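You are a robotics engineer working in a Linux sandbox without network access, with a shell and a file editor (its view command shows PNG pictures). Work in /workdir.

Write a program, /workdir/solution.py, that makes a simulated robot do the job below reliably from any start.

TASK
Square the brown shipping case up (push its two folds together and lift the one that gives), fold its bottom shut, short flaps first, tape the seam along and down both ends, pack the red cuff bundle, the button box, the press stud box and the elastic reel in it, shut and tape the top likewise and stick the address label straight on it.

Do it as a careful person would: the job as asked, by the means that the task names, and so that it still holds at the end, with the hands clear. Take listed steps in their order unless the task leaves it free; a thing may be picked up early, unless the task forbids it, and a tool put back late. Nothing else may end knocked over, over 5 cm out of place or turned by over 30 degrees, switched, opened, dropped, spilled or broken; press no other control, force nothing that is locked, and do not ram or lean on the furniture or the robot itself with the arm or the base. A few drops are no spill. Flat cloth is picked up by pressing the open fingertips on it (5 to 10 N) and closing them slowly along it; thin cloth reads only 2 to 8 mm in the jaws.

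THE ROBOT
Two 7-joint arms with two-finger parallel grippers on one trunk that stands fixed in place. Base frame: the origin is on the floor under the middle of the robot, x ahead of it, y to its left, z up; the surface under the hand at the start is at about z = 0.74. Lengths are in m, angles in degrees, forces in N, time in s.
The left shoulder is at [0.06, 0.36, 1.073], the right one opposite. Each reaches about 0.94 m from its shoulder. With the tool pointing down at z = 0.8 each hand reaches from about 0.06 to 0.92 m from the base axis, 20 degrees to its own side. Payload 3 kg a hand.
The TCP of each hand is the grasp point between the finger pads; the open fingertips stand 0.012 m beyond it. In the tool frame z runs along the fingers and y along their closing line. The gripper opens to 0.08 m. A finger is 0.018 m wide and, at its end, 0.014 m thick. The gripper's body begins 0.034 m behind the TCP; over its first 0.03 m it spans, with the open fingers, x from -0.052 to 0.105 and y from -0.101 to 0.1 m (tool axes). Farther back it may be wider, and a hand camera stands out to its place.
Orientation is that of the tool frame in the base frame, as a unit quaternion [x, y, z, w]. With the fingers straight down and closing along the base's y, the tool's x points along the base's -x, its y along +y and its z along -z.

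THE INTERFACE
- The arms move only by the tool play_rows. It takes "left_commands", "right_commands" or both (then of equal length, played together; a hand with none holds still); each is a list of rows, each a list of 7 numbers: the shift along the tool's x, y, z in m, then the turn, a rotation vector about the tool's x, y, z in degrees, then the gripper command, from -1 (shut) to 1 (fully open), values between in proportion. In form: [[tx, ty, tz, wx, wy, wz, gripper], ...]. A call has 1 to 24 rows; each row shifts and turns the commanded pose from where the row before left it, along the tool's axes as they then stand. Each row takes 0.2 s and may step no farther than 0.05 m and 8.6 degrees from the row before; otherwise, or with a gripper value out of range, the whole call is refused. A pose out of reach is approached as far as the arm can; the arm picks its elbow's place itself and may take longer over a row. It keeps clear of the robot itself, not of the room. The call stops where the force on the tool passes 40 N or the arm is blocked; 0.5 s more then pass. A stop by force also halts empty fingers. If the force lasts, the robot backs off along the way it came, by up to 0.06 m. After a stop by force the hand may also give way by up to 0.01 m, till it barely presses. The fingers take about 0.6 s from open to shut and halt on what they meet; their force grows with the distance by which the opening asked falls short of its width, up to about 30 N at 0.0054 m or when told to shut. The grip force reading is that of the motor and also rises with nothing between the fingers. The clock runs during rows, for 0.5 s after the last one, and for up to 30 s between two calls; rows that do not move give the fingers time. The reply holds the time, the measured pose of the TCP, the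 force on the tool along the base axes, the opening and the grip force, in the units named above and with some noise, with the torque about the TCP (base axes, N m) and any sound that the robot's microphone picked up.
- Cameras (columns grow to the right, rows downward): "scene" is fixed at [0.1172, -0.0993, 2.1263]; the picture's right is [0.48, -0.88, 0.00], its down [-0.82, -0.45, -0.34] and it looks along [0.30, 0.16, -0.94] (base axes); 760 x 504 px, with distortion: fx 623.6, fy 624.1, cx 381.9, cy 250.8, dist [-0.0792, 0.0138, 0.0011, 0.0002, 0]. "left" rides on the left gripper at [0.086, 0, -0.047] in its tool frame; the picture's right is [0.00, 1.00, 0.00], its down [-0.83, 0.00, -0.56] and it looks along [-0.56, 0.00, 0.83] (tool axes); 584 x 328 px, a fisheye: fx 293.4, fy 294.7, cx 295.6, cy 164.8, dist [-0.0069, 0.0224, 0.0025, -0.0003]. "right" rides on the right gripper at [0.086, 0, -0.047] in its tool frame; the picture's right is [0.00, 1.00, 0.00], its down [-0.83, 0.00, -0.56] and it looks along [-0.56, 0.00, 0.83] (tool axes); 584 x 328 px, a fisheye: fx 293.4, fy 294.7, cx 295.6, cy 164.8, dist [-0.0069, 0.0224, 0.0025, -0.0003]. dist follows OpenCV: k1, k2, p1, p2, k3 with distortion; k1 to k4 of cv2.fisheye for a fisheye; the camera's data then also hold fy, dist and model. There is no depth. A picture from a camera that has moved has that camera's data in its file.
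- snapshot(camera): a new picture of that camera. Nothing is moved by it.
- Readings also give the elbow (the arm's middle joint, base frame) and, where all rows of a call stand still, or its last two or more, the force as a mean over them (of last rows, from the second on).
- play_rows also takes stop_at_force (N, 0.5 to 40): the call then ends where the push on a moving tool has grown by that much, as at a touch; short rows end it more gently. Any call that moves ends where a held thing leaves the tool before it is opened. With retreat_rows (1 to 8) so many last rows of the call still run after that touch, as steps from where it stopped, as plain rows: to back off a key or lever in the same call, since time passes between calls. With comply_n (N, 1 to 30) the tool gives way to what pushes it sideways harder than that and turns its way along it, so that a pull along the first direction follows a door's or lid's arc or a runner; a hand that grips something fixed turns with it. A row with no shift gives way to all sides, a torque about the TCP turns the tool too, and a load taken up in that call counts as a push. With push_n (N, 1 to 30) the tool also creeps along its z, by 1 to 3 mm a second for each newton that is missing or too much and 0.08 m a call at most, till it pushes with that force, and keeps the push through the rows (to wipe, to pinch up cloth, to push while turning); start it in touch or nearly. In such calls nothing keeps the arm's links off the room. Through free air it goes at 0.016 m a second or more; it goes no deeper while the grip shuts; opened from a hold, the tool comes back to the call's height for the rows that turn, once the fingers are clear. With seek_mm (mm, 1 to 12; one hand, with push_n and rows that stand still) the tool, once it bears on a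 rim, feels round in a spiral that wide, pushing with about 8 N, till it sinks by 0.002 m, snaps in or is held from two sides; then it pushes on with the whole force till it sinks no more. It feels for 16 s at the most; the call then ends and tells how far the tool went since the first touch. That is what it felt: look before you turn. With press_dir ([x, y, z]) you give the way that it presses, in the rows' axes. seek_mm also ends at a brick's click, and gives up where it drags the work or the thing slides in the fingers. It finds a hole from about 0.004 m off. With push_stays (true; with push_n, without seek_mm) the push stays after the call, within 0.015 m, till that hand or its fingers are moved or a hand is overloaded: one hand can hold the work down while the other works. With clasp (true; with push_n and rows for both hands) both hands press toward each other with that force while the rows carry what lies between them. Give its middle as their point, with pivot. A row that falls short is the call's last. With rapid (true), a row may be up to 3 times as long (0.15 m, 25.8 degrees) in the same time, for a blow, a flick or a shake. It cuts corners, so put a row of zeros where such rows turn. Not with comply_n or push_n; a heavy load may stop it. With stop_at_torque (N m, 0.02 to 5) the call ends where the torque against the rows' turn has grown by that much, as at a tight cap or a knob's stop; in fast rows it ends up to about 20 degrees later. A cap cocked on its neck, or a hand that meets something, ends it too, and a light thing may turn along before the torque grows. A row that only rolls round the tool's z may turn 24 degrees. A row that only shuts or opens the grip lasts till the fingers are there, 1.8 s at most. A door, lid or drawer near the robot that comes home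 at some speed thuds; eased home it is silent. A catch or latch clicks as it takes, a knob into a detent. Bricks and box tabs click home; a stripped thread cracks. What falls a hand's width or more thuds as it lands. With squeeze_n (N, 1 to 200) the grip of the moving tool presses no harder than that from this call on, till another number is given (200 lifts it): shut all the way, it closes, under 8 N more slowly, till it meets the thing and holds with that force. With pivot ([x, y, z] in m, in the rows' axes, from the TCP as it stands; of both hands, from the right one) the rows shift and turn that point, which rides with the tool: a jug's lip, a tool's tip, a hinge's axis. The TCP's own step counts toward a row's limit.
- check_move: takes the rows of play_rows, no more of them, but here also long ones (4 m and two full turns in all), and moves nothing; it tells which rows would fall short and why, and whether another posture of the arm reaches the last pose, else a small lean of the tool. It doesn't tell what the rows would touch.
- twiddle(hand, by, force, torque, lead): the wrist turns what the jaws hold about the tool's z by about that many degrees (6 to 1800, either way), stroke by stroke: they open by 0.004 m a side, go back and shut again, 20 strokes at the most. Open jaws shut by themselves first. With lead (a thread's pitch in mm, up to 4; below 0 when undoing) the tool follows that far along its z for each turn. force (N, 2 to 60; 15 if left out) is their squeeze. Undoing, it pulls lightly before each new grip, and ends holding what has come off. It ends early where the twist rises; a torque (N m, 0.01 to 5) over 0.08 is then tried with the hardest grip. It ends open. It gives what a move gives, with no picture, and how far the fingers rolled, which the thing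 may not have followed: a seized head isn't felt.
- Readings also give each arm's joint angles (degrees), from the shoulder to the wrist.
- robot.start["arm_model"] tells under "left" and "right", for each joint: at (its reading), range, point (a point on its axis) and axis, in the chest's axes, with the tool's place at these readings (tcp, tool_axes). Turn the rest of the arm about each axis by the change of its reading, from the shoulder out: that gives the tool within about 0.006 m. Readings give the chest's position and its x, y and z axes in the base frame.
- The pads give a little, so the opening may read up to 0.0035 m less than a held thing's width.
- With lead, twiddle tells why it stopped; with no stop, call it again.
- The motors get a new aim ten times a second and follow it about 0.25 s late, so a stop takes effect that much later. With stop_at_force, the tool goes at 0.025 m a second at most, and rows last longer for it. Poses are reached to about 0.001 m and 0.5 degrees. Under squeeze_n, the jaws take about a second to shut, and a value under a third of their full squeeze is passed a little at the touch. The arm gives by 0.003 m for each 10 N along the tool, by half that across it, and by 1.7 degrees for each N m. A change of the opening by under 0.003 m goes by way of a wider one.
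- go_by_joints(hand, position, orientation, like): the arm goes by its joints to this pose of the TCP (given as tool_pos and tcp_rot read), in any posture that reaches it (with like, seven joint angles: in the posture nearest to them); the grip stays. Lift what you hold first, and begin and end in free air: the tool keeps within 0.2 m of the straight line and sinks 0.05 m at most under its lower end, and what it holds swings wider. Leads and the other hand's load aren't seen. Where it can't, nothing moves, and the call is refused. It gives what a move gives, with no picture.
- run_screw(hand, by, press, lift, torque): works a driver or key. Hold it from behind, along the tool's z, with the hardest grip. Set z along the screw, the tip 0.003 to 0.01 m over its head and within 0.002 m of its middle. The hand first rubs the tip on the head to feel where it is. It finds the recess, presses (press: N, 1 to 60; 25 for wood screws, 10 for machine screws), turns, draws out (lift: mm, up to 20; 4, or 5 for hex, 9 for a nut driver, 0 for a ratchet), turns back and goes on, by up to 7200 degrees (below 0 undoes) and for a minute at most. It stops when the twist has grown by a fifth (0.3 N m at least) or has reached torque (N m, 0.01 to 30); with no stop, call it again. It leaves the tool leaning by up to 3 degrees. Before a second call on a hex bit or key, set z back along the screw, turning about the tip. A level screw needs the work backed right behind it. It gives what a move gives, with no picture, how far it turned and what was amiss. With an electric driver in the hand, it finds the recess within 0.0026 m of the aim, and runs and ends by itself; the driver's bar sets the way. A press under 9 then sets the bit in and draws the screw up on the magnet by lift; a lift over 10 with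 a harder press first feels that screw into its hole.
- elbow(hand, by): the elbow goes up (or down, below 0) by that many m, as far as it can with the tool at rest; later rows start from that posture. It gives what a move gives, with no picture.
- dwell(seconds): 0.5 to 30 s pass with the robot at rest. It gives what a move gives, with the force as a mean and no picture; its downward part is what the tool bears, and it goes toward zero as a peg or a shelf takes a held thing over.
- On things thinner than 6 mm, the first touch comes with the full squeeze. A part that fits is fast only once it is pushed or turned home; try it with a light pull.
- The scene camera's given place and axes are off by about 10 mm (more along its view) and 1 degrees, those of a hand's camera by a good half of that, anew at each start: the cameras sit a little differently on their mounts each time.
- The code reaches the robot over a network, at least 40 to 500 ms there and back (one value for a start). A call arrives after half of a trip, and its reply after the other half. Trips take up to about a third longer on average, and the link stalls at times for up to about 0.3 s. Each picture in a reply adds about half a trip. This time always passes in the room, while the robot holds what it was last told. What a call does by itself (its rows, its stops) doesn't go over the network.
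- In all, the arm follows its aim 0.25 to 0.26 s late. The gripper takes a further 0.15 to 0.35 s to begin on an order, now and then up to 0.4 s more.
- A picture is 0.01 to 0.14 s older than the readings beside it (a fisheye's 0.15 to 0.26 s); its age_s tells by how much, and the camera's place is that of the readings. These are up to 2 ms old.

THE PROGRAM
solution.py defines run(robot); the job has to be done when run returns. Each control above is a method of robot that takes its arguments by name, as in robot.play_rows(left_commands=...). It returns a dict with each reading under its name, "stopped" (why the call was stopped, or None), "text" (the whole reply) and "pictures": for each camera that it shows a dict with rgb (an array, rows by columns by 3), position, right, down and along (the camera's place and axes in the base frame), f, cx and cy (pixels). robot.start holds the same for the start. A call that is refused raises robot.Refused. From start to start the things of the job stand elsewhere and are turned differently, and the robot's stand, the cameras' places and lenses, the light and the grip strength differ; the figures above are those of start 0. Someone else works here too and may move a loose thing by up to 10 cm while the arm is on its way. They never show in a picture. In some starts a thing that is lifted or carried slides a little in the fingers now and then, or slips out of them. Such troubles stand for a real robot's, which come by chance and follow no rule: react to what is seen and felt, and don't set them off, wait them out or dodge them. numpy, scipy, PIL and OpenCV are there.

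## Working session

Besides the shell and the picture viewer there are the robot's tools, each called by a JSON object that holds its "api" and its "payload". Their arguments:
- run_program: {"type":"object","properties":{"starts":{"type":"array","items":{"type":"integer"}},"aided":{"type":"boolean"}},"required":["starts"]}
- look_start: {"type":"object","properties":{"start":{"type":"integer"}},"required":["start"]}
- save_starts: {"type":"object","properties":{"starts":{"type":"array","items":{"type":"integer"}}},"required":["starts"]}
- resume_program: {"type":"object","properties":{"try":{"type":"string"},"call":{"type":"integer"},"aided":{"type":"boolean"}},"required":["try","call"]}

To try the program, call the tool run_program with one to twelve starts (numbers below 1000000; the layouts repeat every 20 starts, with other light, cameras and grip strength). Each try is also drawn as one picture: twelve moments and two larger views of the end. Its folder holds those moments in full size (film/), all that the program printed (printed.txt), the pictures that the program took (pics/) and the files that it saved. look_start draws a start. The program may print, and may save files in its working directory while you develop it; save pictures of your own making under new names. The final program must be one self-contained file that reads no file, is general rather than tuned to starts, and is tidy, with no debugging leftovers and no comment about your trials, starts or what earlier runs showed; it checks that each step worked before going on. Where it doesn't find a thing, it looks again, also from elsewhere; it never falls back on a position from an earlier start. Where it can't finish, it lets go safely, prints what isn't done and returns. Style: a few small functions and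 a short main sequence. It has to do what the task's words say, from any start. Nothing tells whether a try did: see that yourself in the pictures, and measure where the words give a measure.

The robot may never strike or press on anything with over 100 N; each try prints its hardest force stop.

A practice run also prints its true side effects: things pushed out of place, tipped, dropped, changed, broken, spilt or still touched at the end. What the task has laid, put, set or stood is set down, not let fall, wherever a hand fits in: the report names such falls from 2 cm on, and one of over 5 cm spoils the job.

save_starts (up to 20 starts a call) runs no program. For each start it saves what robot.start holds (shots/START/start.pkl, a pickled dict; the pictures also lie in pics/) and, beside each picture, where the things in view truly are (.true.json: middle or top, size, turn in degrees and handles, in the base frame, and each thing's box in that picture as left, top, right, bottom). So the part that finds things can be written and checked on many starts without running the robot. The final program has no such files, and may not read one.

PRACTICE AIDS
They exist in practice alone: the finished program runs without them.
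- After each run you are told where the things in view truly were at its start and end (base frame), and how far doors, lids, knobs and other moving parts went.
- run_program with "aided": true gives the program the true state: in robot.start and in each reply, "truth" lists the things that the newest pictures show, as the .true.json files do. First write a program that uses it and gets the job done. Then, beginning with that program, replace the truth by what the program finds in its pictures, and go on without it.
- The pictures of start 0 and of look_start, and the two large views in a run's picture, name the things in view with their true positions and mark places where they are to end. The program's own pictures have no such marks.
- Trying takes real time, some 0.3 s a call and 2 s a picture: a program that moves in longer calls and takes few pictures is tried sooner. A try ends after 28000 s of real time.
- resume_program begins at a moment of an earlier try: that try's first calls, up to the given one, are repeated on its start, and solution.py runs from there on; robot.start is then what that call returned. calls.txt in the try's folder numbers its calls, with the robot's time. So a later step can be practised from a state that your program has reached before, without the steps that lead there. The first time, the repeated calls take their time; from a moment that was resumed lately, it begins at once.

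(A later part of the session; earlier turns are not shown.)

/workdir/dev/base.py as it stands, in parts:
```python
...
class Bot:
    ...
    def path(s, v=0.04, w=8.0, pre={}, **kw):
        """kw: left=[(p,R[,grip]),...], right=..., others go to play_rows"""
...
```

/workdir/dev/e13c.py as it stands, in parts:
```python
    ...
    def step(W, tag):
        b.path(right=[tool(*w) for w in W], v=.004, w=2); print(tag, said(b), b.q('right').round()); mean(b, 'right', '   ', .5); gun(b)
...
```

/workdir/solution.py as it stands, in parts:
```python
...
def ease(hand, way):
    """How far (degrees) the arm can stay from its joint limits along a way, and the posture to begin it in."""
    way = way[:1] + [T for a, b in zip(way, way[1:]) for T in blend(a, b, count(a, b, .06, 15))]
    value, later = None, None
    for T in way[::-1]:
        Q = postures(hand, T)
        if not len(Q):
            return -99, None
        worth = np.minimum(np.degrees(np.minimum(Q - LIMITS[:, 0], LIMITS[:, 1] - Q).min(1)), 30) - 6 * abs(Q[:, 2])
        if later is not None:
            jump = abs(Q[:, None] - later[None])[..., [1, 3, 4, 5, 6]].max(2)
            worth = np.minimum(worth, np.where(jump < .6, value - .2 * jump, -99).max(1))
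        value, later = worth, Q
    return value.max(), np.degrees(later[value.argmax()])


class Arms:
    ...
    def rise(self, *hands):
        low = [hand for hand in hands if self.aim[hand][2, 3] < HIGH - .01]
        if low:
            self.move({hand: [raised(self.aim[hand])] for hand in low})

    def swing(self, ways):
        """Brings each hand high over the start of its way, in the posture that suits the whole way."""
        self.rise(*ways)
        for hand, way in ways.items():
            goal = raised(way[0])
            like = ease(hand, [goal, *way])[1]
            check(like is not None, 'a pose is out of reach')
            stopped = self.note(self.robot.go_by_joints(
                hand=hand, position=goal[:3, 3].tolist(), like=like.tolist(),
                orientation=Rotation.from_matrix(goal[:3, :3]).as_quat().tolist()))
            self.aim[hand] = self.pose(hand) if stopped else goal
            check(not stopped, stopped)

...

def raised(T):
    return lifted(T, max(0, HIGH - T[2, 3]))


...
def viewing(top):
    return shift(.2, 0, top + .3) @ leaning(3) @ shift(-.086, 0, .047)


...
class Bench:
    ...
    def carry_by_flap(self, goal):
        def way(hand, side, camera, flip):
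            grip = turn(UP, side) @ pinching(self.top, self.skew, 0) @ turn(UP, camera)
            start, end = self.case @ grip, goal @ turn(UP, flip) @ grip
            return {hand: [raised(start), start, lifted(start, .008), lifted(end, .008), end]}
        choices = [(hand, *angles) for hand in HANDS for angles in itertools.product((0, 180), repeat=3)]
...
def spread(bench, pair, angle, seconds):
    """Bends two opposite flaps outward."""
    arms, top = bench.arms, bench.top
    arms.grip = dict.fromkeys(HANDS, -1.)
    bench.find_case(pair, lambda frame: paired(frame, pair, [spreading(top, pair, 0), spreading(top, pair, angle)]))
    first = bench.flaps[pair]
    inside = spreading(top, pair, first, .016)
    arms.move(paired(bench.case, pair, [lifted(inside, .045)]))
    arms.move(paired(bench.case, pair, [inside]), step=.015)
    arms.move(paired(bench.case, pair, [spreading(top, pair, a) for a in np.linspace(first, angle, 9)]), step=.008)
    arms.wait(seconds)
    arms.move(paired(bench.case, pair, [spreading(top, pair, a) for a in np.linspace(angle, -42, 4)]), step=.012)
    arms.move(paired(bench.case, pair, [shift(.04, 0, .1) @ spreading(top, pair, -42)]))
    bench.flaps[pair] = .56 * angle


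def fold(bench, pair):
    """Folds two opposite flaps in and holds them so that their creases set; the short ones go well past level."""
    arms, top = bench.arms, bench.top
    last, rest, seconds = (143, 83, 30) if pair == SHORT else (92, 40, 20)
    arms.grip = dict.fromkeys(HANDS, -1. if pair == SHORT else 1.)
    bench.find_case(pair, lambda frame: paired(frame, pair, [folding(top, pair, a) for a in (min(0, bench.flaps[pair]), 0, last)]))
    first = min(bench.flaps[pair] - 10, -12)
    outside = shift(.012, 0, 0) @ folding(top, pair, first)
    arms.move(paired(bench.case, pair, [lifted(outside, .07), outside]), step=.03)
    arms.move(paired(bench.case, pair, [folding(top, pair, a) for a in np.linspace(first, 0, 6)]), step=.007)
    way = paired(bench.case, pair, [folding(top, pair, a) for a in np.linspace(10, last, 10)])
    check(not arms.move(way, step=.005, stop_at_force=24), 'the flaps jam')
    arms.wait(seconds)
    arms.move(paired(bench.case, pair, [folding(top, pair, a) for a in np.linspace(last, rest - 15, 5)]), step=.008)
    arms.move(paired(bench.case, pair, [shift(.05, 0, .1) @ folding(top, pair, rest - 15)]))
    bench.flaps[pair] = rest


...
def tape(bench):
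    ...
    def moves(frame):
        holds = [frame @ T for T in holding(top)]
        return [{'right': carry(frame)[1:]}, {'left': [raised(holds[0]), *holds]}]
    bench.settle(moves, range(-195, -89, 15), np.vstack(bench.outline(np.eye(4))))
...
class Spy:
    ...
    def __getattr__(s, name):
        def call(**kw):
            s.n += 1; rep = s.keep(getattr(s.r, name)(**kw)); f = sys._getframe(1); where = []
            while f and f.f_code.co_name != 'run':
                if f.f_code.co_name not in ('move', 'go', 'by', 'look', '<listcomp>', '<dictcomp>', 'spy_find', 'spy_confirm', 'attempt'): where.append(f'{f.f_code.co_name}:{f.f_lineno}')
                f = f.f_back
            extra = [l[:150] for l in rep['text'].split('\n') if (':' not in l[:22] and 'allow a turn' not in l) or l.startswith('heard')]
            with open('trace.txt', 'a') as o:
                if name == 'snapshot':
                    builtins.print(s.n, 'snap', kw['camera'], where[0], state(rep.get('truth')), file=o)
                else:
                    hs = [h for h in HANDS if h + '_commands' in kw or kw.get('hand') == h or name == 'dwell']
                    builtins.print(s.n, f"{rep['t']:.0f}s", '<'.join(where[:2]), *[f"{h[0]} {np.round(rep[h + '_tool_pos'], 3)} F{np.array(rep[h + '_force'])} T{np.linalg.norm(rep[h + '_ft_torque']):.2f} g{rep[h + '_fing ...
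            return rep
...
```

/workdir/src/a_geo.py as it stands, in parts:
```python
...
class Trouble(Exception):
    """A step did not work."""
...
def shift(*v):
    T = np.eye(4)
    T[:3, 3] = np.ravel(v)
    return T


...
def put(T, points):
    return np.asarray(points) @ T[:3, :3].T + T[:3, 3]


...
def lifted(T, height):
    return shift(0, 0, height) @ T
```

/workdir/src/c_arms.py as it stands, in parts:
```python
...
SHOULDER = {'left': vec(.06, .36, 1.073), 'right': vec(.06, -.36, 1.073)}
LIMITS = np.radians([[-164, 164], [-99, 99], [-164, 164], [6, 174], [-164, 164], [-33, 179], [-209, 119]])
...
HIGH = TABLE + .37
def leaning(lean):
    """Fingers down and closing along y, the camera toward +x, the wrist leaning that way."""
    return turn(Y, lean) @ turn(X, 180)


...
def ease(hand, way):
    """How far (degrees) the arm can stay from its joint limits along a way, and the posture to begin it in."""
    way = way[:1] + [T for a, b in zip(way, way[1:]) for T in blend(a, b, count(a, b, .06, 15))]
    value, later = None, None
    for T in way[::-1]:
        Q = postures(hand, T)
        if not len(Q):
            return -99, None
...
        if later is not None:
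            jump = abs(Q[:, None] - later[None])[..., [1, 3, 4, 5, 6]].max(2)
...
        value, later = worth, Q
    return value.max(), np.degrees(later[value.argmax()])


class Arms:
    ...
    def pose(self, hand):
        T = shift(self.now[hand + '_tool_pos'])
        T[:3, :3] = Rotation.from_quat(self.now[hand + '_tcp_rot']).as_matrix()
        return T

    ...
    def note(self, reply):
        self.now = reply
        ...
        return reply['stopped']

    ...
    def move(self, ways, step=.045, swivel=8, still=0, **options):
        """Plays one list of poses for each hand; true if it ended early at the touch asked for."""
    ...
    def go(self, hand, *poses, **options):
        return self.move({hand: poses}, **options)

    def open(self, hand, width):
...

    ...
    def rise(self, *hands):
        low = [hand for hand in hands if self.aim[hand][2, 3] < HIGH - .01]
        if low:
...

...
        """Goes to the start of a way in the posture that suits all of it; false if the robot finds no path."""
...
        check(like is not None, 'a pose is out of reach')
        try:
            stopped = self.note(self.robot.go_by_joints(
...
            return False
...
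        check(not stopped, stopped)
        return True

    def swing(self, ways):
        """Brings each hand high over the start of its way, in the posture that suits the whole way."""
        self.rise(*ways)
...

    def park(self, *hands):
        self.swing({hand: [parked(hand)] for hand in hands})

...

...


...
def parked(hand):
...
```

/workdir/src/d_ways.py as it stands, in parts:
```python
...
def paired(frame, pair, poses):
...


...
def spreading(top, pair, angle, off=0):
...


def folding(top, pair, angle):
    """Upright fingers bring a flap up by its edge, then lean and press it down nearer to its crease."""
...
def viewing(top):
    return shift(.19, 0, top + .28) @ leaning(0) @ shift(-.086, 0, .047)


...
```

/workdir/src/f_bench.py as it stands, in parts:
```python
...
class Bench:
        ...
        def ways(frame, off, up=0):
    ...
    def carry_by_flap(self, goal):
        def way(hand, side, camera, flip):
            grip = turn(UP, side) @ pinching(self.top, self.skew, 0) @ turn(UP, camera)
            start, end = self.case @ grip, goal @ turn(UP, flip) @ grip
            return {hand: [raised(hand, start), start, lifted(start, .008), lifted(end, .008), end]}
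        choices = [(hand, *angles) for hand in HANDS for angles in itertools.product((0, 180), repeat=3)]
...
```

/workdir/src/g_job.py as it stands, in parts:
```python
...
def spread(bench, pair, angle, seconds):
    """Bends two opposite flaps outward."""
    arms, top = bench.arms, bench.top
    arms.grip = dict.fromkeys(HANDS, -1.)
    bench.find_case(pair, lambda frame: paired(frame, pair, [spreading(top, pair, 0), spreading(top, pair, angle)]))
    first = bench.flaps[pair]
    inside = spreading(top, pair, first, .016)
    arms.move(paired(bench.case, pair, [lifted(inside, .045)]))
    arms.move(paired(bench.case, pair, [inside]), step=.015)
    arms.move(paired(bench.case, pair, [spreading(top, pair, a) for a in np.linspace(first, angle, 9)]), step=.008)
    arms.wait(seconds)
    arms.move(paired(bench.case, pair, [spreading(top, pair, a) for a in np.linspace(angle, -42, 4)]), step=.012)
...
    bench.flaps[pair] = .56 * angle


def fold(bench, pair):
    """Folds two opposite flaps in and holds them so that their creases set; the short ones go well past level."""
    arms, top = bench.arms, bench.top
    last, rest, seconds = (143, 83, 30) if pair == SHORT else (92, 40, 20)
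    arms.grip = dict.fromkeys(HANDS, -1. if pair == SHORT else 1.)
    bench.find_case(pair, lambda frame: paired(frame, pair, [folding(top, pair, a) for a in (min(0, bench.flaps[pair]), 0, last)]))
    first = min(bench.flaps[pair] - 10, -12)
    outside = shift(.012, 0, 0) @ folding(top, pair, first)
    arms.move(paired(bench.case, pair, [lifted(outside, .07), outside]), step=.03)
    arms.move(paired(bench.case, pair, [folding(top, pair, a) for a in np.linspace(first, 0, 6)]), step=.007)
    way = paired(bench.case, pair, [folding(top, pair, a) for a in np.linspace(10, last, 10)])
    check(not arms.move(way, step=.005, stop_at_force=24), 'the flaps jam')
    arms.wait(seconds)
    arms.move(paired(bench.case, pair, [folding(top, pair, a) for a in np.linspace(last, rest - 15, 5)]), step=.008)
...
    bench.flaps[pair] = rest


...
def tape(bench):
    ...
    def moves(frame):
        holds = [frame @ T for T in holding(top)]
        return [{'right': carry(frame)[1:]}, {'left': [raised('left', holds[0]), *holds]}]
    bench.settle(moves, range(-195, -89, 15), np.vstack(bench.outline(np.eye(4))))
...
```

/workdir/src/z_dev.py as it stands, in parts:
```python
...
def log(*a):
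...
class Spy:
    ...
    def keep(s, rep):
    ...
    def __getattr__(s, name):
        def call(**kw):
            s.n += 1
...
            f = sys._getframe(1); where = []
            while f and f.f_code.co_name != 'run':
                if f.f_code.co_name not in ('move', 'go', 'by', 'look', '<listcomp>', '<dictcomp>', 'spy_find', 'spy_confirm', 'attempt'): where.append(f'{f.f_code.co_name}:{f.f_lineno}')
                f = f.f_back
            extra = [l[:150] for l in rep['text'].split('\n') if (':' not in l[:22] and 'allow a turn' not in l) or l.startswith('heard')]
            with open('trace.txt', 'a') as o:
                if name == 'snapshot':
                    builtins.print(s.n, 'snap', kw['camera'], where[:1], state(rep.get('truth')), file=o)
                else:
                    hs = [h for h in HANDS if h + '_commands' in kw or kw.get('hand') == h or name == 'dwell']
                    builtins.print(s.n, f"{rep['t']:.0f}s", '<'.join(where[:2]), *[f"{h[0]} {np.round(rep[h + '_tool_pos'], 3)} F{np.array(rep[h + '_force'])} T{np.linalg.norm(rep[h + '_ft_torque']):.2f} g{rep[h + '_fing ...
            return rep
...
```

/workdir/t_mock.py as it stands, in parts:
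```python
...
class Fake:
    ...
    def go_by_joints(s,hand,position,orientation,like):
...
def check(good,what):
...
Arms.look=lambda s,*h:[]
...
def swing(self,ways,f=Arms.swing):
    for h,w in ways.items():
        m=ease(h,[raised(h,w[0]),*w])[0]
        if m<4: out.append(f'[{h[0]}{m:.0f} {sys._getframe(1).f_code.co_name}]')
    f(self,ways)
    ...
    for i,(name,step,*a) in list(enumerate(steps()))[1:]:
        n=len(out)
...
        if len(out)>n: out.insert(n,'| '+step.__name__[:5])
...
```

```bash
cd /workdir; python3 - <<'E'
import re
def sub(f,a,b,n=1):
    s=open(f).read(); assert a in s,(f,a); open(f,'w').write(s.replace(a,b) if n==0 else s.replace(a,b,n))
c='src/c_arms.py'
sub(c,"""        worth = np.minimum(np.degrees(np.minimum(Q - LIMITS[:, 0], LIMITS[:, 1] - Q).min(1)), 30) - 6 * abs(Q[:, 2])
""","""        awkward = 7 * abs(np.sin(Q[:, 1]) * np.sin(Q[:, 2])) + abs(Q[:, 2]) + .5 * abs(Q[:, 0])
        worth = np.minimum(np.degrees(np.minimum(Q - LIMITS[:, 0], LIMITS[:, 1] - Q).min(1)), 30) - awkward
""")
sub(c,"""            worth = np.minimum(worth, np.where(jump < .6, value - .2 * jump, -99).max(1))
""","""            worth = np.minimum(worth, np.where(jump < .6, value - .2 * jump, -99).max(1)) - .01 * awkward
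""")
sub(c,"""            self.move({hand: [raised(self.aim[hand])] for hand in low})
""","""            self.move({hand: [raised(hand, self.aim[hand])] for hand in low})

    def by_joints(self, hand, way):
        \"\"\"Goes to the start of a way in the posture that suits all of it; false if the robot finds no path.\"\"\"
        like = ease(hand, way)[1]
        check(like is not None, 'a pose is out of reach')
        try:
            stopped = self.note(self.robot.go_by_joints(
                hand=hand, position=way[0][:3, 3].tolist(), like=like.tolist(),
                orientation=Rotation.from_matrix(way[0][:3, :3]).as_quat().tolist()))
        except self.robot.Refused:
            return False
        self.aim[hand] = self.pose(hand) if stopped else way[0]
        check(not stopped, stopped)
        return True
""")
s=open(c).read(); a=s.index("        for hand, way in ways.items():\n            goal = raised"); b=s.index("    def park(")
s=s[:a]+'''        ways = {hand: [raised(hand, way[0]), *way] for hand, way in ways.items()}
        stuck = [hand for hand in ways if not self.by_joints(hand, ways[hand])]
        for hand in stuck:
            self.by_joints(hand, [parked(hand)])
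        for hand in stuck:
            if not self.by_joints(hand, ways[hand]):
                self.go(hand, ways[hand][0])

'''+s[b:]
s=s.replace('''def raised(T):
    return lifted(T, max(0, HIGH - T[2, 3]))
''','''def raised(hand, T):
    """A pose high over T, drawn toward the shoulder where the arm would be too short."""
    T = lifted(T, max(0, HIGH - T[2, 3]))
    arm = (put(T, (0, 0, -.207)) - SHOULDER[hand]) * (1, 1, 0)
    return shift(arm * min(0, .68 / np.linalg.norm(arm) - 1)) @ T
''')
open(c,'w').write(s)
sub('src/f_bench.py','[raised(start), start','[raised(hand, start), start')
sub('src/g_job.py','[raised(holds[0]), *holds]',"[raised('left', holds[0]), *holds]")
sub('src/g_job.py',"""    arms.move(paired(bench.case, pair, [shift(.04, 0, .1) @ spreading(top, pair, -42)]))""","""    arms.move(paired(bench.case, pair, [lifted(spreading(top, pair, -42), .04), viewing(top)]))""")
sub('src/g_job.py',"""    arms.move(paired(bench.case, pair, [shift(.05, 0, .1) @ folding(top, pair, rest - 15)]))""","""    arms.move(paired(bench.case, pair, [shift(.02, 0, .05) @ folding(top, pair, rest - 15), viewing(top)]))""")
sub('src/d_ways.py',"return shift(.2, 0, top + .3) @ leaning(3)","return shift(.19, 0, top + .28) @ leaning(0)")
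sub('src/z_dev.py',"where[0], state","where[:1], state")
sub('src/z_dev.py',"s.n += 1; rep = s.keep(getattr(s.r, name)(**kw)); f","""s.n += 1
            try: rep = s.keep(getattr(s.r, name)(**kw))
            except s.Refused as e:
                log('  REFUSED', s.n, name, e, kw.get('hand'), np.round(kw.get('position', 0), 2), np.round(kw.get('like', 0)), s.last.get(kw.get('hand', 'left') + '_joint angles')); raise
            f""")
sub('t_mock.py','[raised(w[0]),*w]','[raised(h,w[0]),*w]')
sub('t_mock.py',"n=len(out); step(b,*a)","""n=len(out)
        try: step(b,*a)
        except Exception as ex: out.append(f'CRASH {ex!r}'); break""")
sub('t_mock.py',"    if not good and ('room' in what or 'reach' in what): out.append('FAIL '+what)","    if not good and ('room' in what or 'reach' in what): raise Trouble(what)")
E
python3 /tmp/t1.py | head -1; pkill -f t_mock; (python3 t_mock.py 'range(0,20,2)' > mock_a.txt 2>&1 &) ; (python3 t_mock.py 'range(1,20,2)' > mock_b.txt 2>&1 &); ./mk last=4
```

```text
1305 linesTraceback (most recent call last):
  File "/tmp/t1.py", line 6, in <module>
    print(h,ease(h,[raised(w[0]),*w]))
                    ~~~~~~^^^^^^
TypeError: raised() missing 1 required positional argument: 'T'
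```

{"api": "run_program", "payload": {"starts": [40,42,43,55], "aided": true}}

```text
start 40: the program ran to its end; ended at 133 s after 61 calls; force stops 0; side effects: none; picture: runs/044_start40/film.png
truly, at the start (base frame, m): brown shipping case middle [0.533, 0.014, 0.742], turned -86.0 degrees; red cuff bundle middle [0.605, 0.292, 0.762], turned -173.0 degrees; brown shipping case inside top [0.488, 0.01, 0.818], turned -86.0 degrees; button box middle [0.593, 0.42, 0.762], turned -89.0 degrees; press stud box middle [0.509, 0.412, 0.764], turned -81.0 degrees; elastic reel middle [0.52, 0.277, 0.766], turned -175.0 degrees; address label middle [0.751, -0.3, 0.815], turned -90.0 degrees; brown shipping case back top flap middle [0.632, -0.13, 0.751], turned to 0.0 degrees (shut 90.0, open 0.0); brown shipping case back wall middle [0.543, -0.136, 0.751], turned to 178.0 degrees (shut 90.0, open 0.0); label feeder middle [0.777, -0.3, 0.777], turned -90.0 degrees; brown shipping case back bottom flap middle [0.454, -0.142, 0.751], turned to 0.0 degrees (shut 90.0, open 0.0); grey trims tray middle [0.558, 0.346, 0.748], turned -175.0 degrees; brown shipping case front top flap middle [0.621, 0.02, 0.742], turned to 0.0 degrees (shut 90.0, open 0.0); brown shipping case left top flap middle [0.615, 0.055, 0.748], turned to 0.0 degrees (shut 90.0, open 0.0); brown shipping case left wall middle [0.53, 0.049, 0.748], turned to 2.0 degrees (shut 90.0, open 0.0); shipping case leaflet middle [0.857, 0.07, 0.873], turned -90.0 degrees
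truly, at the end (base frame, m): brown shipping case middle [0.477, -0.048, 0.866], turned -104.0 degrees; red cuff bundle middle [0.605, 0.292, 0.762], turned -173.0 degrees; brown shipping case inside top [0.551, -0.068, 0.911], turned -104.0 degrees; button box middle [0.593, 0.42, 0.762], turned -89.0 degrees; press stud box middle [0.509, 0.412, 0.764], turned -81.0 degrees; elastic reel middle [0.52, 0.277, 0.766], turned -175.0 degrees; address label middle [0.751, -0.3, 0.815], turned -90.0 degrees; brown shipping case right bottom flap middle [0.523, -0.177, 0.951], turned to -1.2 degrees (shut 90.0, open 0.0); brown shipping case left bottom flap middle [0.579, 0.04, 0.951], turned to 0.0 degrees (shut 90.0, open 0.0); brown shipping case front bottom flap middle [0.477, -0.048, 0.955], turned to 0.0 degrees (shut 90.0, open 0.0); brown shipping case back bottom flap middle [0.626, -0.088, 0.955], turned to 0.0 degrees (shut 90.0, open 0.0); brown shipping case right wall middle [0.524, -0.176, 0.866], turned to 89.6 degrees (shut 90.0, open 0.0); brown shipping case left wall middle [0.579, 0.04, 0.866], turned to 89.6 degrees (shut 90.0, open 0.0); brown shipping case back wall middle [0.626, -0.088, 0.866], turned to 90.4 degrees (shut 90.0, open 0.0); brown shipping case right top flap middle [0.523, -0.176, 0.782], turned to -0.2 degrees (shut 90.0, open 0.0); brown shipping case left top flap middle [0.58, 0.041, 0.782], turned to -1.3 degrees (shut 90.0, open 0.0)
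truly, parts that move: brown shipping case back top flap turns from 90 (shut) to 0 (open) degrees: 0 at the start, -0.6 to 2 on the way, 1.3 at the end; brown shipping case back wall turns from 90 (shut) to 0 (open) degrees: 178 at the start, 45 to 178 on the way, 90.4 at the end; brown shipping case back bottom flap turns from 90 (shut) to 0 (open) degrees: 0 at the start, -11.9 to 2.3 on the way, 0 at the end; brown shipping case front top flap turns from 90 (shut) to 0 (open) degrees: 0 at the start, 0 to 1.4 on the way, 0.2 at the end; brown shipping case left top flap turns from 90 (shut) to 0 (open) degrees: 0 at the start, -1.4 to 0 on the way, -1.3 at the end; brown shipping case left wall turns from 90 (shut) to 0 (open) degrees: 2 at the start, 2 to 135 on the way, 89.6 at the end; brown shipping case left bottom flap turns from 90 (shut) to 0 (open) degrees: 0 at the start, 0 to 0 on the way, 0 at the end; brown shipping case front bottom flap turns from 90 (shut) to 0 (open) degrees: 0 at the start, 0 to 0 on the way, 0 at the end

start 42: the program ran to its end; ended at 104 s after 52 calls; force stops 0; side effects: none; picture: runs/044_start42/film.png
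truly, at the start (base frame, m): brown shipping case middle [0.454, 0.087, 0.742], turned -54.0 degrees; red cuff bundle middle [0.48, 0.381, 0.762], turned 73.0 degrees; brown shipping case inside top [0.418, 0.061, 0.818], turned -54.0 degrees; button box middle [0.602, 0.34, 0.762], turned 157.0 degrees; press stud box middle [0.629, 0.421, 0.764], turned 165.0 degrees; elastic reel middle [0.501, 0.465, 0.766], turned 71.0 degrees; address label middle [0.713, -0.165, 0.815], turned -55.0 degrees; brown shipping case back wall middle [0.542, -0.034, 0.751], turned to 178.0 degrees (shut 90.0, open 0.0); brown shipping case back top flap middle [0.614, 0.018, 0.751], turned to 0.0 degrees (shut 90.0, open 0.0); brown shipping case back bottom flap middle [0.47, -0.086, 0.751], turned to 0.0 degrees (shut 90.0, open 0.0); brown shipping case left wall middle [0.433, 0.116, 0.748], turned to 2.0 degrees (shut 90.0, open 0.0); brown shipping case front top flap middle [0.526, 0.139, 0.742], turned to 0.0 degrees (shut 90.0, open 0.0); brown shipping case front bottom flap middle [0.382, 0.035, 0.742], turned to 0.0 degrees (shut 90.0, open 0.0); grey trims tray middle [0.549, 0.402, 0.748], turned 71.0 degrees; brown shipping case left top flap middle [0.502, 0.165, 0.748], turned to 0.0 degrees (shut 90.0, open 0.0); brown shipping case left bottom flap middle [0.365, 0.066, 0.748], turned to 0.0 degrees (shut 90.0, open 0.0)
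truly, at the end (base frame, m): brown shipping case middle [0.438, 0.091, 0.742], turned -54.0 degrees; red cuff bundle middle [0.48, 0.381, 0.762], turned 73.0 degrees; brown shipping case inside top [0.402, 0.065, 0.818], turned -54.0 degrees; button box middle [0.602, 0.34, 0.762], turned 157.0 degrees; press stud box middle [0.629, 0.421, 0.764], turned 165.0 degrees; elastic reel middle [0.501, 0.465, 0.766], turned 71.0 degrees; address label middle [0.713, -0.165, 0.815], turned -55.0 degrees; brown shipping case back bottom flap middle [0.447, -0.074, 0.8], turned to 0.1 degrees (shut 90.0, open 0.0); brown shipping case right bottom flap middle [0.474, -0.105, 0.769], turned to -0.0 degrees (shut 90.0, open 0.0); brown shipping case back wall middle [0.519, -0.022, 0.8], turned to 158.8 degrees (shut 90.0, open 0.0); brown shipping case front bottom flap middle [0.366, 0.04, 0.742], turned to 0.1 degrees (shut 90.0, open 0.0); brown shipping case left bottom flap middle [0.345, 0.075, 0.773], turned to 0.0 degrees (shut 90.0, open 0.0); brown shipping case left wall middle [0.414, 0.125, 0.773], turned to 21.2 degrees (shut 90.0, open 0.0); brown shipping case back top flap middle [0.592, 0.03, 0.8], turned to 0.0 degrees (shut 90.0, open 0.0); brown shipping case right top flap middle [0.612, -0.006, 0.769], turned to -0.0 degrees (shut 90.0, open 0.0); brown shipping case front top flap middle [0.51, 0.143, 0.742], turned to 0.1 degrees (shut 90.0, open 0.0)
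truly, parts that move: brown shipping case back wall turns from 90 (shut) to 0 (open) degrees: 178 at the start, 127.4 to 178 on the way, 158.8 at the end; brown shipping case back top flap turns from 90 (shut) to 0 (open) degrees: 0 at the start, 0 to 0 on the way, 0 at the end; brown shipping case back bottom flap turns from 90 (shut) to 0 (open) degrees: 0 at the start, 0 to 0.1 on the way, 0.1 at the end; brown shipping case left wall turns from 90 (shut) to 0 (open) degrees: 2 at the start, 2 to 52.6 on the way, 21.2 at the end; brown shipping case front top flap turns from 90 (shut) to 0 (open) degrees: 0 at the start, 0 to 0.1 on the way, 0.1 at the end; brown shipping case front bottom flap turns from 90 (shut) to 0 (open) degrees: 0 at the start, 0 to 0.1 on the way, 0.1 at the end; brown shipping case left top flap turns from 90 (shut) to 0 (open) degrees: 0 at the start, 0 to 0 on the way, 0 at the end; brown shipping case left bottom flap turns from 90 (shut) to 0 (open) degrees: 0 at the start, 0 to 0 on the way, 0 at the end

start 43: the program ran to its end; ended at 166 s after 74 calls; force stops 0; side effects: none; picture: runs/044_start43/film.png
truly, at the start (base frame, m): brown shipping case middle [0.508, -0.087, 0.742], turned -72.0 degrees; red cuff bundle middle [0.684, 0.283, 0.762], turned -161.0 degrees; brown shipping case inside top [0.465, -0.1, 0.818], turned -72.0 degrees; button box middle [0.647, 0.406, 0.762], turned -77.0 degrees; press stud box middle [0.566, 0.382, 0.764], turned -69.0 degrees; elastic reel middle [0.603, 0.252, 0.766], turned -163.0 degrees; address label middle [0.853, -0.254, 0.815], turned -96.0 degrees; brown shipping case back wall middle [0.554, -0.229, 0.751], turned to 178.0 degrees (shut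 90.0, open 0.0); grey trims tray middle [0.627, 0.327, 0.748], turned -163.0 degrees; brown shipping case back bottom flap middle [0.469, -0.256, 0.751], turned to 0.0 degrees (shut 90.0, open 0.0); brown shipping case back top flap middle [0.638, -0.202, 0.751], turned to 0.0 degrees (shut 90.0, open 0.0); brown shipping case front bottom flap middle [0.423, -0.114, 0.742], turned to 0.0 degrees (shut 90.0, open 0.0); brown shipping case left wall middle [0.497, -0.053, 0.748], turned to 2.0 degrees (shut 90.0, open 0.0); brown shipping case front top flap middle [0.592, -0.059, 0.742], turned to 0.0 degrees (shut 90.0, open 0.0); brown shipping case left bottom flap middle [0.416, -0.079, 0.748], turned to 0.0 degrees (shut 90.0, open 0.0); brown shipping case left top flap middle [0.578, -0.027, 0.748], turned to 0.0 degrees (shut 90.0, open 0.0)
truly, at the end (base frame, m): brown shipping case middle [0.481, -0.083, 0.866], turned -102.0 degrees; red cuff bundle middle [0.684, 0.283, 0.762], turned -161.0 degrees; brown shipping case inside top [0.556, -0.099, 0.911], turned -102.0 degrees; button box middle [0.648, 0.406, 0.762], turned -77.0 degrees; press stud box middle [0.566, 0.382, 0.764], turned -69.0 degrees; elastic reel middle [0.604, 0.252, 0.766], turned -163.0 degrees; address label middle [0.853, -0.254, 0.815], turned -96.0 degrees; brown shipping case left bottom flap middle [0.581, 0.021, 0.951], turned to 1.2 degrees (shut 90.0, open 0.0); brown shipping case right bottom flap middle [0.534, -0.197, 0.951], turned to 0.0 degrees (shut 90.0, open 0.0); brown shipping case front bottom flap middle [0.481, -0.083, 0.955], turned to -0.1 degrees (shut 90.0, open 0.0); brown shipping case back bottom flap middle [0.638, -0.093, 0.955], turned to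 -5.2 degrees (shut 90.0, open 0.0); brown shipping case left wall middle [0.581, 0.022, 0.866], turned to 98.6 degrees (shut 90.0, open 0.0); brown shipping case right wall middle [0.534, -0.197, 0.866], turned to 98.6 degrees (shut 90.0, open 0.0); brown shipping case back wall middle [0.634, -0.093, 0.866], turned to 81.4 degrees (shut 90.0, open 0.0); brown shipping case left top flap middle [0.581, 0.022, 0.782], turned to -1.4 degrees (shut 90.0, open 0.0); brown shipping case right top flap middle [0.534, -0.197, 0.782], turned to 0.9 degrees (shut 90.0, open 0.0)
truly, parts that move: brown shipping case back wall turns from 90 (shut) to 0 (open) degrees: 178 at the start, 45 to 178 on the way, 81.4 at the end; brown shipping case back bottom flap turns from 90 (shut) to 0 (open) degrees: 0 at the start, -20.4 to 0 on the way, -5.2 at the end; brown shipping case back top flap turns from 90 (shut) to 0 (open) degrees: 0 at the start, -2.6 to 0.1 on the way, 0 at the end; brown shipping case front bottom flap turns from 90 (shut) to 0 (open) degrees: 0 at the start, -0.1 to 0.1 on the way, -0.1 at the end; brown shipping case left wall turns from 90 (shut) to 0 (open) degrees: 2 at the start, 2 to 135 on the way, 98.6 at the end; brown shipping case front top flap turns from 90 (shut) to 0 (open) degrees: 0 at the start, -0.1 to 1.4 on the way, 0.6 at the end; brown shipping case left bottom flap turns from 90 (shut) to 0 (open) degrees: 0 at the start, 0 to 1.2 on the way, 1.2 at the end; brown shipping case left top flap turns from 90 (shut) to 0 (open) degrees: 0 at the start, -1.4 to 0 on the way, -1.4 at the end

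start 55: the program ran to its end; ended at 156 s after 73 calls; force stops 0; side effects: none; picture: runs/044_start55/film.png
truly, at the start (base frame, m): brown shipping case middle [0.522, 0.045, 0.742], turned -101.0 degrees; red cuff bundle middle [0.52, 0.424, 0.762], turned 75.0 degrees; brown shipping case inside top [0.478, 0.053, 0.818], turned -101.0 degrees; button box middle [0.642, 0.388, 0.762], turned 159.0 degrees; press stud box middle [0.666, 0.469, 0.764], turned 167.0 degrees; elastic reel middle [0.537, 0.509, 0.766], turned 73.0 degrees; address label middle [0.853, -0.194, 0.815], turned -78.0 degrees; brown shipping case back top flap middle [0.581, -0.119, 0.751], turned to 0.0 degrees (shut 90.0, open 0.0); brown shipping case front top flap middle [0.609, 0.029, 0.742], turned to 0.0 degrees (shut 90.0, open 0.0); brown shipping case left top flap middle [0.612, 0.064, 0.748], turned to 0.0 degrees (shut 90.0, open 0.0); brown shipping case back wall middle [0.494, -0.102, 0.751], turned to 178.0 degrees (shut 90.0, open 0.0); brown shipping case left wall middle [0.529, 0.08, 0.748], turned to 2.0 degrees (shut 90.0, open 0.0); grey trims tray middle [0.587, 0.448, 0.748], turned 73.0 degrees; brown shipping case back bottom flap middle [0.407, -0.086, 0.751], turned to 0.0 degrees (shut 90.0, open 0.0); brown shipping case front bottom flap middle [0.435, 0.062, 0.742], turned to 0.0 degrees (shut 90.0, open 0.0); brown shipping case left bottom flap middle [0.445, 0.095, 0.748], turned to 0.0 degrees (shut 90.0, open 0.0)
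truly, at the end (base frame, m): brown shipping case middle [0.447, 0.092, 0.866], turned -105.0 degrees; red cuff bundle middle [0.52, 0.424, 0.762], turned 75.0 degrees; brown shipping case inside top [0.522, 0.073, 0.911], turned -105.0 degrees; button box middle [0.642, 0.388, 0.762], turned 159.0 degrees; press stud box middle [0.666, 0.469, 0.764], turned 167.0 degrees; elastic reel middle [0.537, 0.509, 0.766], turned 73.0 degrees; address label middle [0.853, -0.194, 0.815], turned -78.0 degrees; brown shipping case left bottom flap middle [0.55, 0.18, 0.951], turned to 1.3 degrees (shut 90.0, open 0.0); brown shipping case right bottom flap middle [0.493, -0.036, 0.951], turned to 0.0 degrees (shut 90.0, open 0.0); brown shipping case back bottom flap middle [0.596, 0.053, 0.955], turned to -0.3 degrees (shut 90.0, open 0.0); brown shipping case front bottom flap middle [0.447, 0.092, 0.955], turned to 0.1 degrees (shut 90.0, open 0.0); brown shipping case left wall middle [0.55, 0.18, 0.866], turned to 89.7 degrees (shut 90.0, open 0.0); brown shipping case right wall middle [0.493, -0.036, 0.866], turned to 89.7 degrees (shut 90.0, open 0.0); brown shipping case back wall middle [0.596, 0.053, 0.866], turned to 90.3 degrees (shut 90.0, open 0.0); brown shipping case left top flap middle [0.55, 0.181, 0.782], turned to -1.3 degrees (shut 90.0, open 0.0); brown shipping case right top flap middle [0.493, -0.035, 0.782], turned to 1.1 degrees (shut 90.0, open 0.0)
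truly, parts that move: brown shipping case back top flap turns from 90 (shut) to 0 (open) degrees: 0 at the start, -0.8 to 1.3 on the way, 1.3 at the end; brown shipping case front top flap turns from 90 (shut) to 0 (open) degrees: 0 at the start, 0 to 1.4 on the way, 0.4 at the end; brown shipping case left top flap turns from 90 (shut) to 0 (open) degrees: 0 at the start, -1.4 to 0 on the way, -1.3 at the end; brown shipping case back wall turns from 90 (shut) to 0 (open) degrees: 178 at the start, 45 to 178 on the way, 90.3 at the end; brown shipping case left wall turns from 90 (shut) to 0 (open) degrees: 2 at the start, 2 to 135 on the way, 89.7 at the end; brown shipping case back bottom flap turns from 90 (shut) to 0 (open) degrees: 0 at the start, -15.1 to 0.5 on the way, -0.3 at the end; brown shipping case front bottom flap turns from 90 (shut) to 0 (open) degrees: 0 at the start, 0 to 0.1 on the way, 0.1 at the end; brown shipping case left bottom flap turns from 90 (shut) to 0 (open) degrees: 0 at the start, 0 to 1.3 on the way, 1.3 at the end
```

```bash
cd /workdir; for s in 40 42 43 55; do echo == $s; cut -c1-220 runs/044_start$s/log.txt; done; cat mock_a.txt mock_b.txt | sed 's/| pack [0-9]*//g'
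```

```text
== 40
#0 find the things (call 0, t 0)
#1 open the case (call 15, t 15)
  best of 169: (np.float64(0.0), np.float64(0.0)) 1 cpu 0
  refit shipping case tint 0.98 [ 0.0005 -0.0005 -0.    ]
#2 stand the case up (call 34, t 67)
  best of 250: [   0.546    -0.0804 -105.    ] 11 cpu 0
#3 square the case (call 43, t 90)
  REFUSED 54 go_by_joints it found no way there; nothing moved left [0.58 0.03 1.15] [ 37.   9.  -4.  95.   1.  76. -73.] [7.8, 2.5, -3.3, 119.2, 61.6, 78.8, -120.4]
  case [   0.5516   -0.0688 -104.1563] skew 90 flaps 2 1 moved 5 err [0.8082 0.2563] -0.2 |  rw=89.6
end 60 130.8 grip 12.9 0.0
== 42
#0 find the things (call 0, t 0)
#1 open the case (call 15, t 16)
  best of 104: (np.float64(-0.02), np.float64(0.0)) -12 cpu 0
  refit shipping case tint 0.99 [ 0.0044 -0.0038 -0.    ]
  refit shipping case tint 0.98 [0.0004 0.0053 0.25  ]
  refit shipping case tint 0.95 [-0.0032  0.0011 -0.5   ]
#2 stand the case up (call 46, t 88)
  best of 250: [   0.47      0.0048 -105.    ] 3 cpu 1
TROUBLE a pose was out of reach call 51 ['stand_case:943', 'go:423', 'move:419']
end 51 104.1 grip 28.6 0.1
== 43
#0 find the things (call 0, t 0)
#1 open the case (call 15, t 16)
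  best of 117: (np.float64(-0.04), np.float64(0.12)) -1 cpu 0
  refit shipping case tint 0.99 [ 0.0029 -0.0025 -0.5   ]
  refit shipping case tint 0.99 [0.004  0.0007 2.    ]
  refit shipping case tint 0.98 [-0.0035  0.0015 -0.5   ]
#2 stand the case up (call 46, t 92)
  best of 250: [   0.558    -0.0765 -105.    ] 10 cpu 1
#3 square the case (call 56, t 119)
  REFUSED 67 go_by_joints it found no way there; nothing moved left [0.59 0.03 1.15] [ 29.  11.   3.  93.  -1.  77. -73.] [8.3, 4.4, -3.9, 117.1, 61.7, 79.2, -120.3]
  case [   0.5604   -0.0862 -102.75  ] skew 99 flaps 3 -2 moved 17 err [-2.3805  2.4612] -0.8 |  babof=-5.2 lw=98.6
end 73 163.4 grip 22.4 0.1
== 55
#0 find the things (call 0, t 0)
#1 open the case (call 15, t 15)
  best of 130: (np.float64(0.02), np.float64(0.04)) 9 cpu 0
  refit shipping case tint 0.99 [ 0.0052 -0.0018 -0.    ]
  refit shipping case tint 0.99 [ 0.0001 -0.0011 -0.    ]
  refit shipping case tint 0.93 [-0.0024  0.0011 -0.    ]
#2 stand the case up (call 46, t 88)
  best of 250: [   0.518     0.0621 -105.    ] 12 cpu 0
#3 square the case (call 55, t 111)
  REFUSED 66 go_by_joints it found no way there; nothing moved left [0.55 0.17 1.15] [ 21.  -7.  -0. 115.  -0.  72. -84.] [-1.1, 0.3, -11.4, 120.9, 53.1, 91.4, -128.0]
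  case [   0.5242    0.0733 -105.0938] skew 92 flaps 5 2 moved 5 err [-1.509   2.3645] -0.1 |  lw=89.7
end 72 153.9 grip 19.4 0.1
0 | open_ [0.0, 0.0]1 | stand (0.55,-0.08,-105)11 | make_ (0.55,-0.07,75)16 | tape (0.55,-0.08,-120)12 | turn_ (0.55,-0.08,0)11 (0.47,0.00,0)-22 (0.55,-0.08,0)11 | make_ (0.51,-0.04,-30)11 r-1     | tape (0.59,0.04,-150)10 | label (0.59,0.04,30)16 t 957 calls 374
2 | open_ [-0.02, 0.0]-11 | stand (0.47,0.00,-105)4 | make_ (0.51,-0.04,75)11 r-0 | tape (0.51,-0.04,-105)13 | turn_ (0.55,-0.04,-30)10 (0.47,0.00,0)-22 (0.55,-0.04,-30)10 | make_ (0.51,0.04,-90)10 r-2     | tape (0.59,0.12,-165)9 | label (0.59,0.12,15)16 t 991 calls 386
4 | open_ [0.0, 0.0]-4 | stand (0.55,-0.14,-105)11 | make_ (0.55,-0.14,-105)16 | tape (0.55,-0.10,-120)11 | turn_ (0.47,-0.10,15)10 (0.47,0.02,0)-24 (0.47,-0.10,15)10 | make_ (0.51,-0.10,0)11 r-1     | tape (0.63,0.06,-165)10 | label (0.59,0.06,15)12 t 988 calls 386
6 | open_ [0.12, 0.0]-2 | stand (0.59,0.07,-105)11 | make_ (0.59,0.07,45)11 r-1 | tape (0.55,0.07,-135)12 | turn_ (0.55,0.03,30)11 (0.47,-0.01,0)-23 (0.55,0.03,30)11 | make_ (0.55,0.03,30)16     [l3 pack] | tape (0.59,0.07,-150)11 | label (0.59,0.07,30)16 t 973 calls 381
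8 | open_ [-0.06, 0.04]8 | stand (0.52,0.07,-90)10 | make_ (0.52,0.03,-90)12 r0 | fold UNREACH right fold<module> UNREACH right fold<module> | tape (0.56,-0.09,-120)10 | turn_ (0.56,-0.01,15)10 (0.56,-0.01,0)-35 (0.56,-0.01,15)10 | make_ (0.56,0.03,15)12 r-0     | fold UNREACH left fold<module> UNREACH left fold<module> UNREACH left fold<module> UNREACH left fold<module> | tape (0.64,0.03,-165)11 | label (0.64,0.03,30)12 t 1010 calls 400
10 | open_ [0.0, 0.0]-2 | stand (0.45,-0.09,-105)-3 [r-3 stand_case] | make_ (0.49,-0.09,-90)11 r-1 | tape (0.49,-0.09,-120)11 | turn_ (0.45,-0.09,15)11 (0.41,-0.01,0)-18 (0.45,-0.09,15)11 | make_ (0.53,-0.09,60)7 r-1     | tape (0.53,0.03,-135)6 | label (0.53,0.03,30)12 t 995 calls 392
12 | open_ [-0.02, 0.04]-10 | stand (0.56,0.06,-90)9 | make_ (0.56,0.06,-75)12 r-0 | tape (0.56,-0.06,-120)10 | turn_ (0.56,0.02,15)10 (0.56,-0.02,0)-35 (0.56,0.02,15)10 | make_ (0.60,0.10,45)10 r-1     | tape (0.60,0.10,-165)11 | label (0.60,0.10,15)16 t 997 calls 393
14 | open_ [-0.04, 0.02]1 | stand (0.46,0.01,-105)4 | make_ (0.50,-0.03,75)11 r-0 | tape (0.50,-0.03,-105)13 | turn_ (0.50,0.01,15)10 (0.46,0.01,0)-22 (0.50,0.01,15)10 | make_ (0.50,0.01,15)15     | tape (0.62,0.05,-180)10 | label (0.62,0.05,15)12 t 972 calls 381
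16 | open_ [0.0, 0.0]4 | stand (0.51,0.05,-105)10 | make_ (0.51,0.05,-90)12 r-1 | fold UNREACH right fold<module> UNREACH right fold<module> | tape (0.51,0.05,-120)11 | turn_ (0.51,0.05,15)11 (0.51,0.01,0)-28 (0.51,0.05,15)11 | make_ (0.51,0.13,15)11 r-0     | tape (0.59,0.17,-165)11 | label (0.59,0.17,15)16 t 973 calls 383
18 | open_ [0.0, 0.02]-3 | stand (0.56,-0.24,-75)-1 [r-1 stand_case] | squar [l3 square_case] | make_ (0.56,-0.24,-90)12 r-0 | tape (0.56,-0.24,-150)11 | turn_ (0.52,-0.16,15)11 (0.52,0.00,0)-29 (0.52,-0.16,15)11 | make_ (0.52,-0.12,0)11 r-1     | tape (0.56,-0.32,-165)10 | label (0.56,-0.24,45)11 t 1018 calls 402
1 | open_ [0.0, 0.0]-4 | stand (0.51,-0.12,-105)10 | make_ (0.52,-0.11,75)16 | tape (0.51,-0.12,-120)12 | turn_ (0.51,-0.08,15)11 (0.51,-0.00,0)-28 (0.51,-0.08,15)11 | make_ (0.51,-0.08,-90)10 r-2     [l-16 pack] | tape (0.63,0.04,-180)8 | label (0.59,0.04,15)11 t 987 calls 384
3 | open_ [-0.04, 0.12]-2 | stand (0.52,-0.12,-105)10 | make_ (0.52,-0.11,75)16 | tape (0.52,-0.12,-120)12 | turn_ (0.52,-0.08,15)11 (0.52,0.00,0)-29 (0.52,-0.08,15)11 | make_ (0.52,-0.08,0)12 r-1     | tape (0.64,0.04,-180)10 | label (0.64,0.04,30)11 t 995 calls 391
5 | open_ [0.04, 0.02]-14 | stand (0.46,-0.14,-105)5 [r3 stand_case] | make_ (0.50,-0.14,-90)11 r-1 | tape (0.50,-0.14,-135)11 | turn_ (0.54,-0.06,-15)9 (0.46,-0.02,0)-23 (0.54,-0.06,-15)9 | make_ (0.50,-0.10,-60)3 r-1     | tape (0.50,-0.18,-135)2 | label (0.50,-0.14,60)11 t 1013 calls 400
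7 | open_ [0.0, 0.0]-4 | stand (0.51,-0.25,-75)-4 [r-6 stand_case] | squar [l1 square_case] | make_ (0.51,-0.25,-90)12 r-0 | tape (0.55,-0.21,-135)10 (0.55,-0.29,-30)4 (0.51,-0.05,0)-32 (0.55,-0.29,-30)4 [l-99 find_case] CRASH Trouble('a pose is out of reach') t 414 calls 159
9 | open_ [0.0, 0.0]1 | stand (0.59,0.10,-90)11 | squar UNREACH right goby | make_ (0.59,0.10,-75)12 r-0 | tape (0.51,0.06,-120)10 | turn_ (0.51,0.06,15)11 (0.47,0.02,0)-23 (0.51,0.06,15)11 | make_ (0.51,0.06,15)16     | tape (0.59,0.14,-165)11 | label (0.59,0.14,15)16 t 960 calls 374
11 | open_ [0.0, 0.0]-4 | stand (0.63,-0.08,-105)11 | make_ (0.63,-0.08,60)12 r-1 | tape (0.63,-0.08,-150)11 | turn_ (0.63,-0.08,-15)11 (0.51,-0.00,0)-28 (0.63,-0.08,-15)11 | make_ (0.51,-0.08,-15)11 r-0     [l-9 pack] | tape (0.63,0.04,-165)10 | label (0.63,0.04,30)12 t 1010 calls 396
13 | open_ [0.0, 0.0]-9 | stand (0.65,-0.06,-60)-4 | squar [l-0 square_case] | make_ (0.65,-0.06,-45)12 r-0 | fold UNREACH left fold<module> | tape (0.69,0.02,-180)10 | turn_ (0.69,0.02,15)-4 (0.61,-0.02,0)-43 (0.69,0.02,15)-4 | make_ (0.61,-0.02,-60)9 r-2     [l-99 pack] | tape (0.65,0.02,-180)10 | label (0.61,0.02,15)11 t 1014 calls 397
15 | open_ [0.02, 0.04]9 | stand (0.51,0.06,-105)12 | make_ (0.55,0.02,75)11 r-0 | tape (0.55,0.02,-135)11 | turn_ (0.55,0.02,30)12 (0.51,-0.02,0)-28 (0.55,0.02,30)12 | make_ (0.55,0.02,-150)16  [l0 pack]   [l3 pack]  | tape (0.59,0.06,-150)11 | label (0.59,0.06,30)16 t 981 calls 385
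17 | open_ [0.08, 0.02]-12 | stand (0.49,-0.02,-105)11 | make_ (0.50,-0.01,-105)16 | tape (0.50,-0.01,-105)14 | turn_ (0.53,-0.02,-30)10 (0.41,-0.02,0)-19 (0.53,-0.02,-30)10 | make_ (0.49,0.02,-90)6 r-2  [l-45 pack]  [l-39 pack]  [l-39 pack]  | tape (0.53,0.18,-150)9 | label (0.53,0.18,30)16 t 967 calls 374
19 | open_ [-0.12, 0.04]5 | stand (0.61,-0.06,-105)11 | make_ (0.61,-0.06,60)12 r-1 | tape (0.65,0.06,-165)10 | turn_ (0.61,-0.02,15)11 (0.61,0.02,0)-44 (0.61,-0.02,15)11 | make_ (0.61,-0.02,60)11 r-1     | tape (0.65,-0.06,-165)10 | label (0.65,-0.06,45)11 t 1024 calls 403
```

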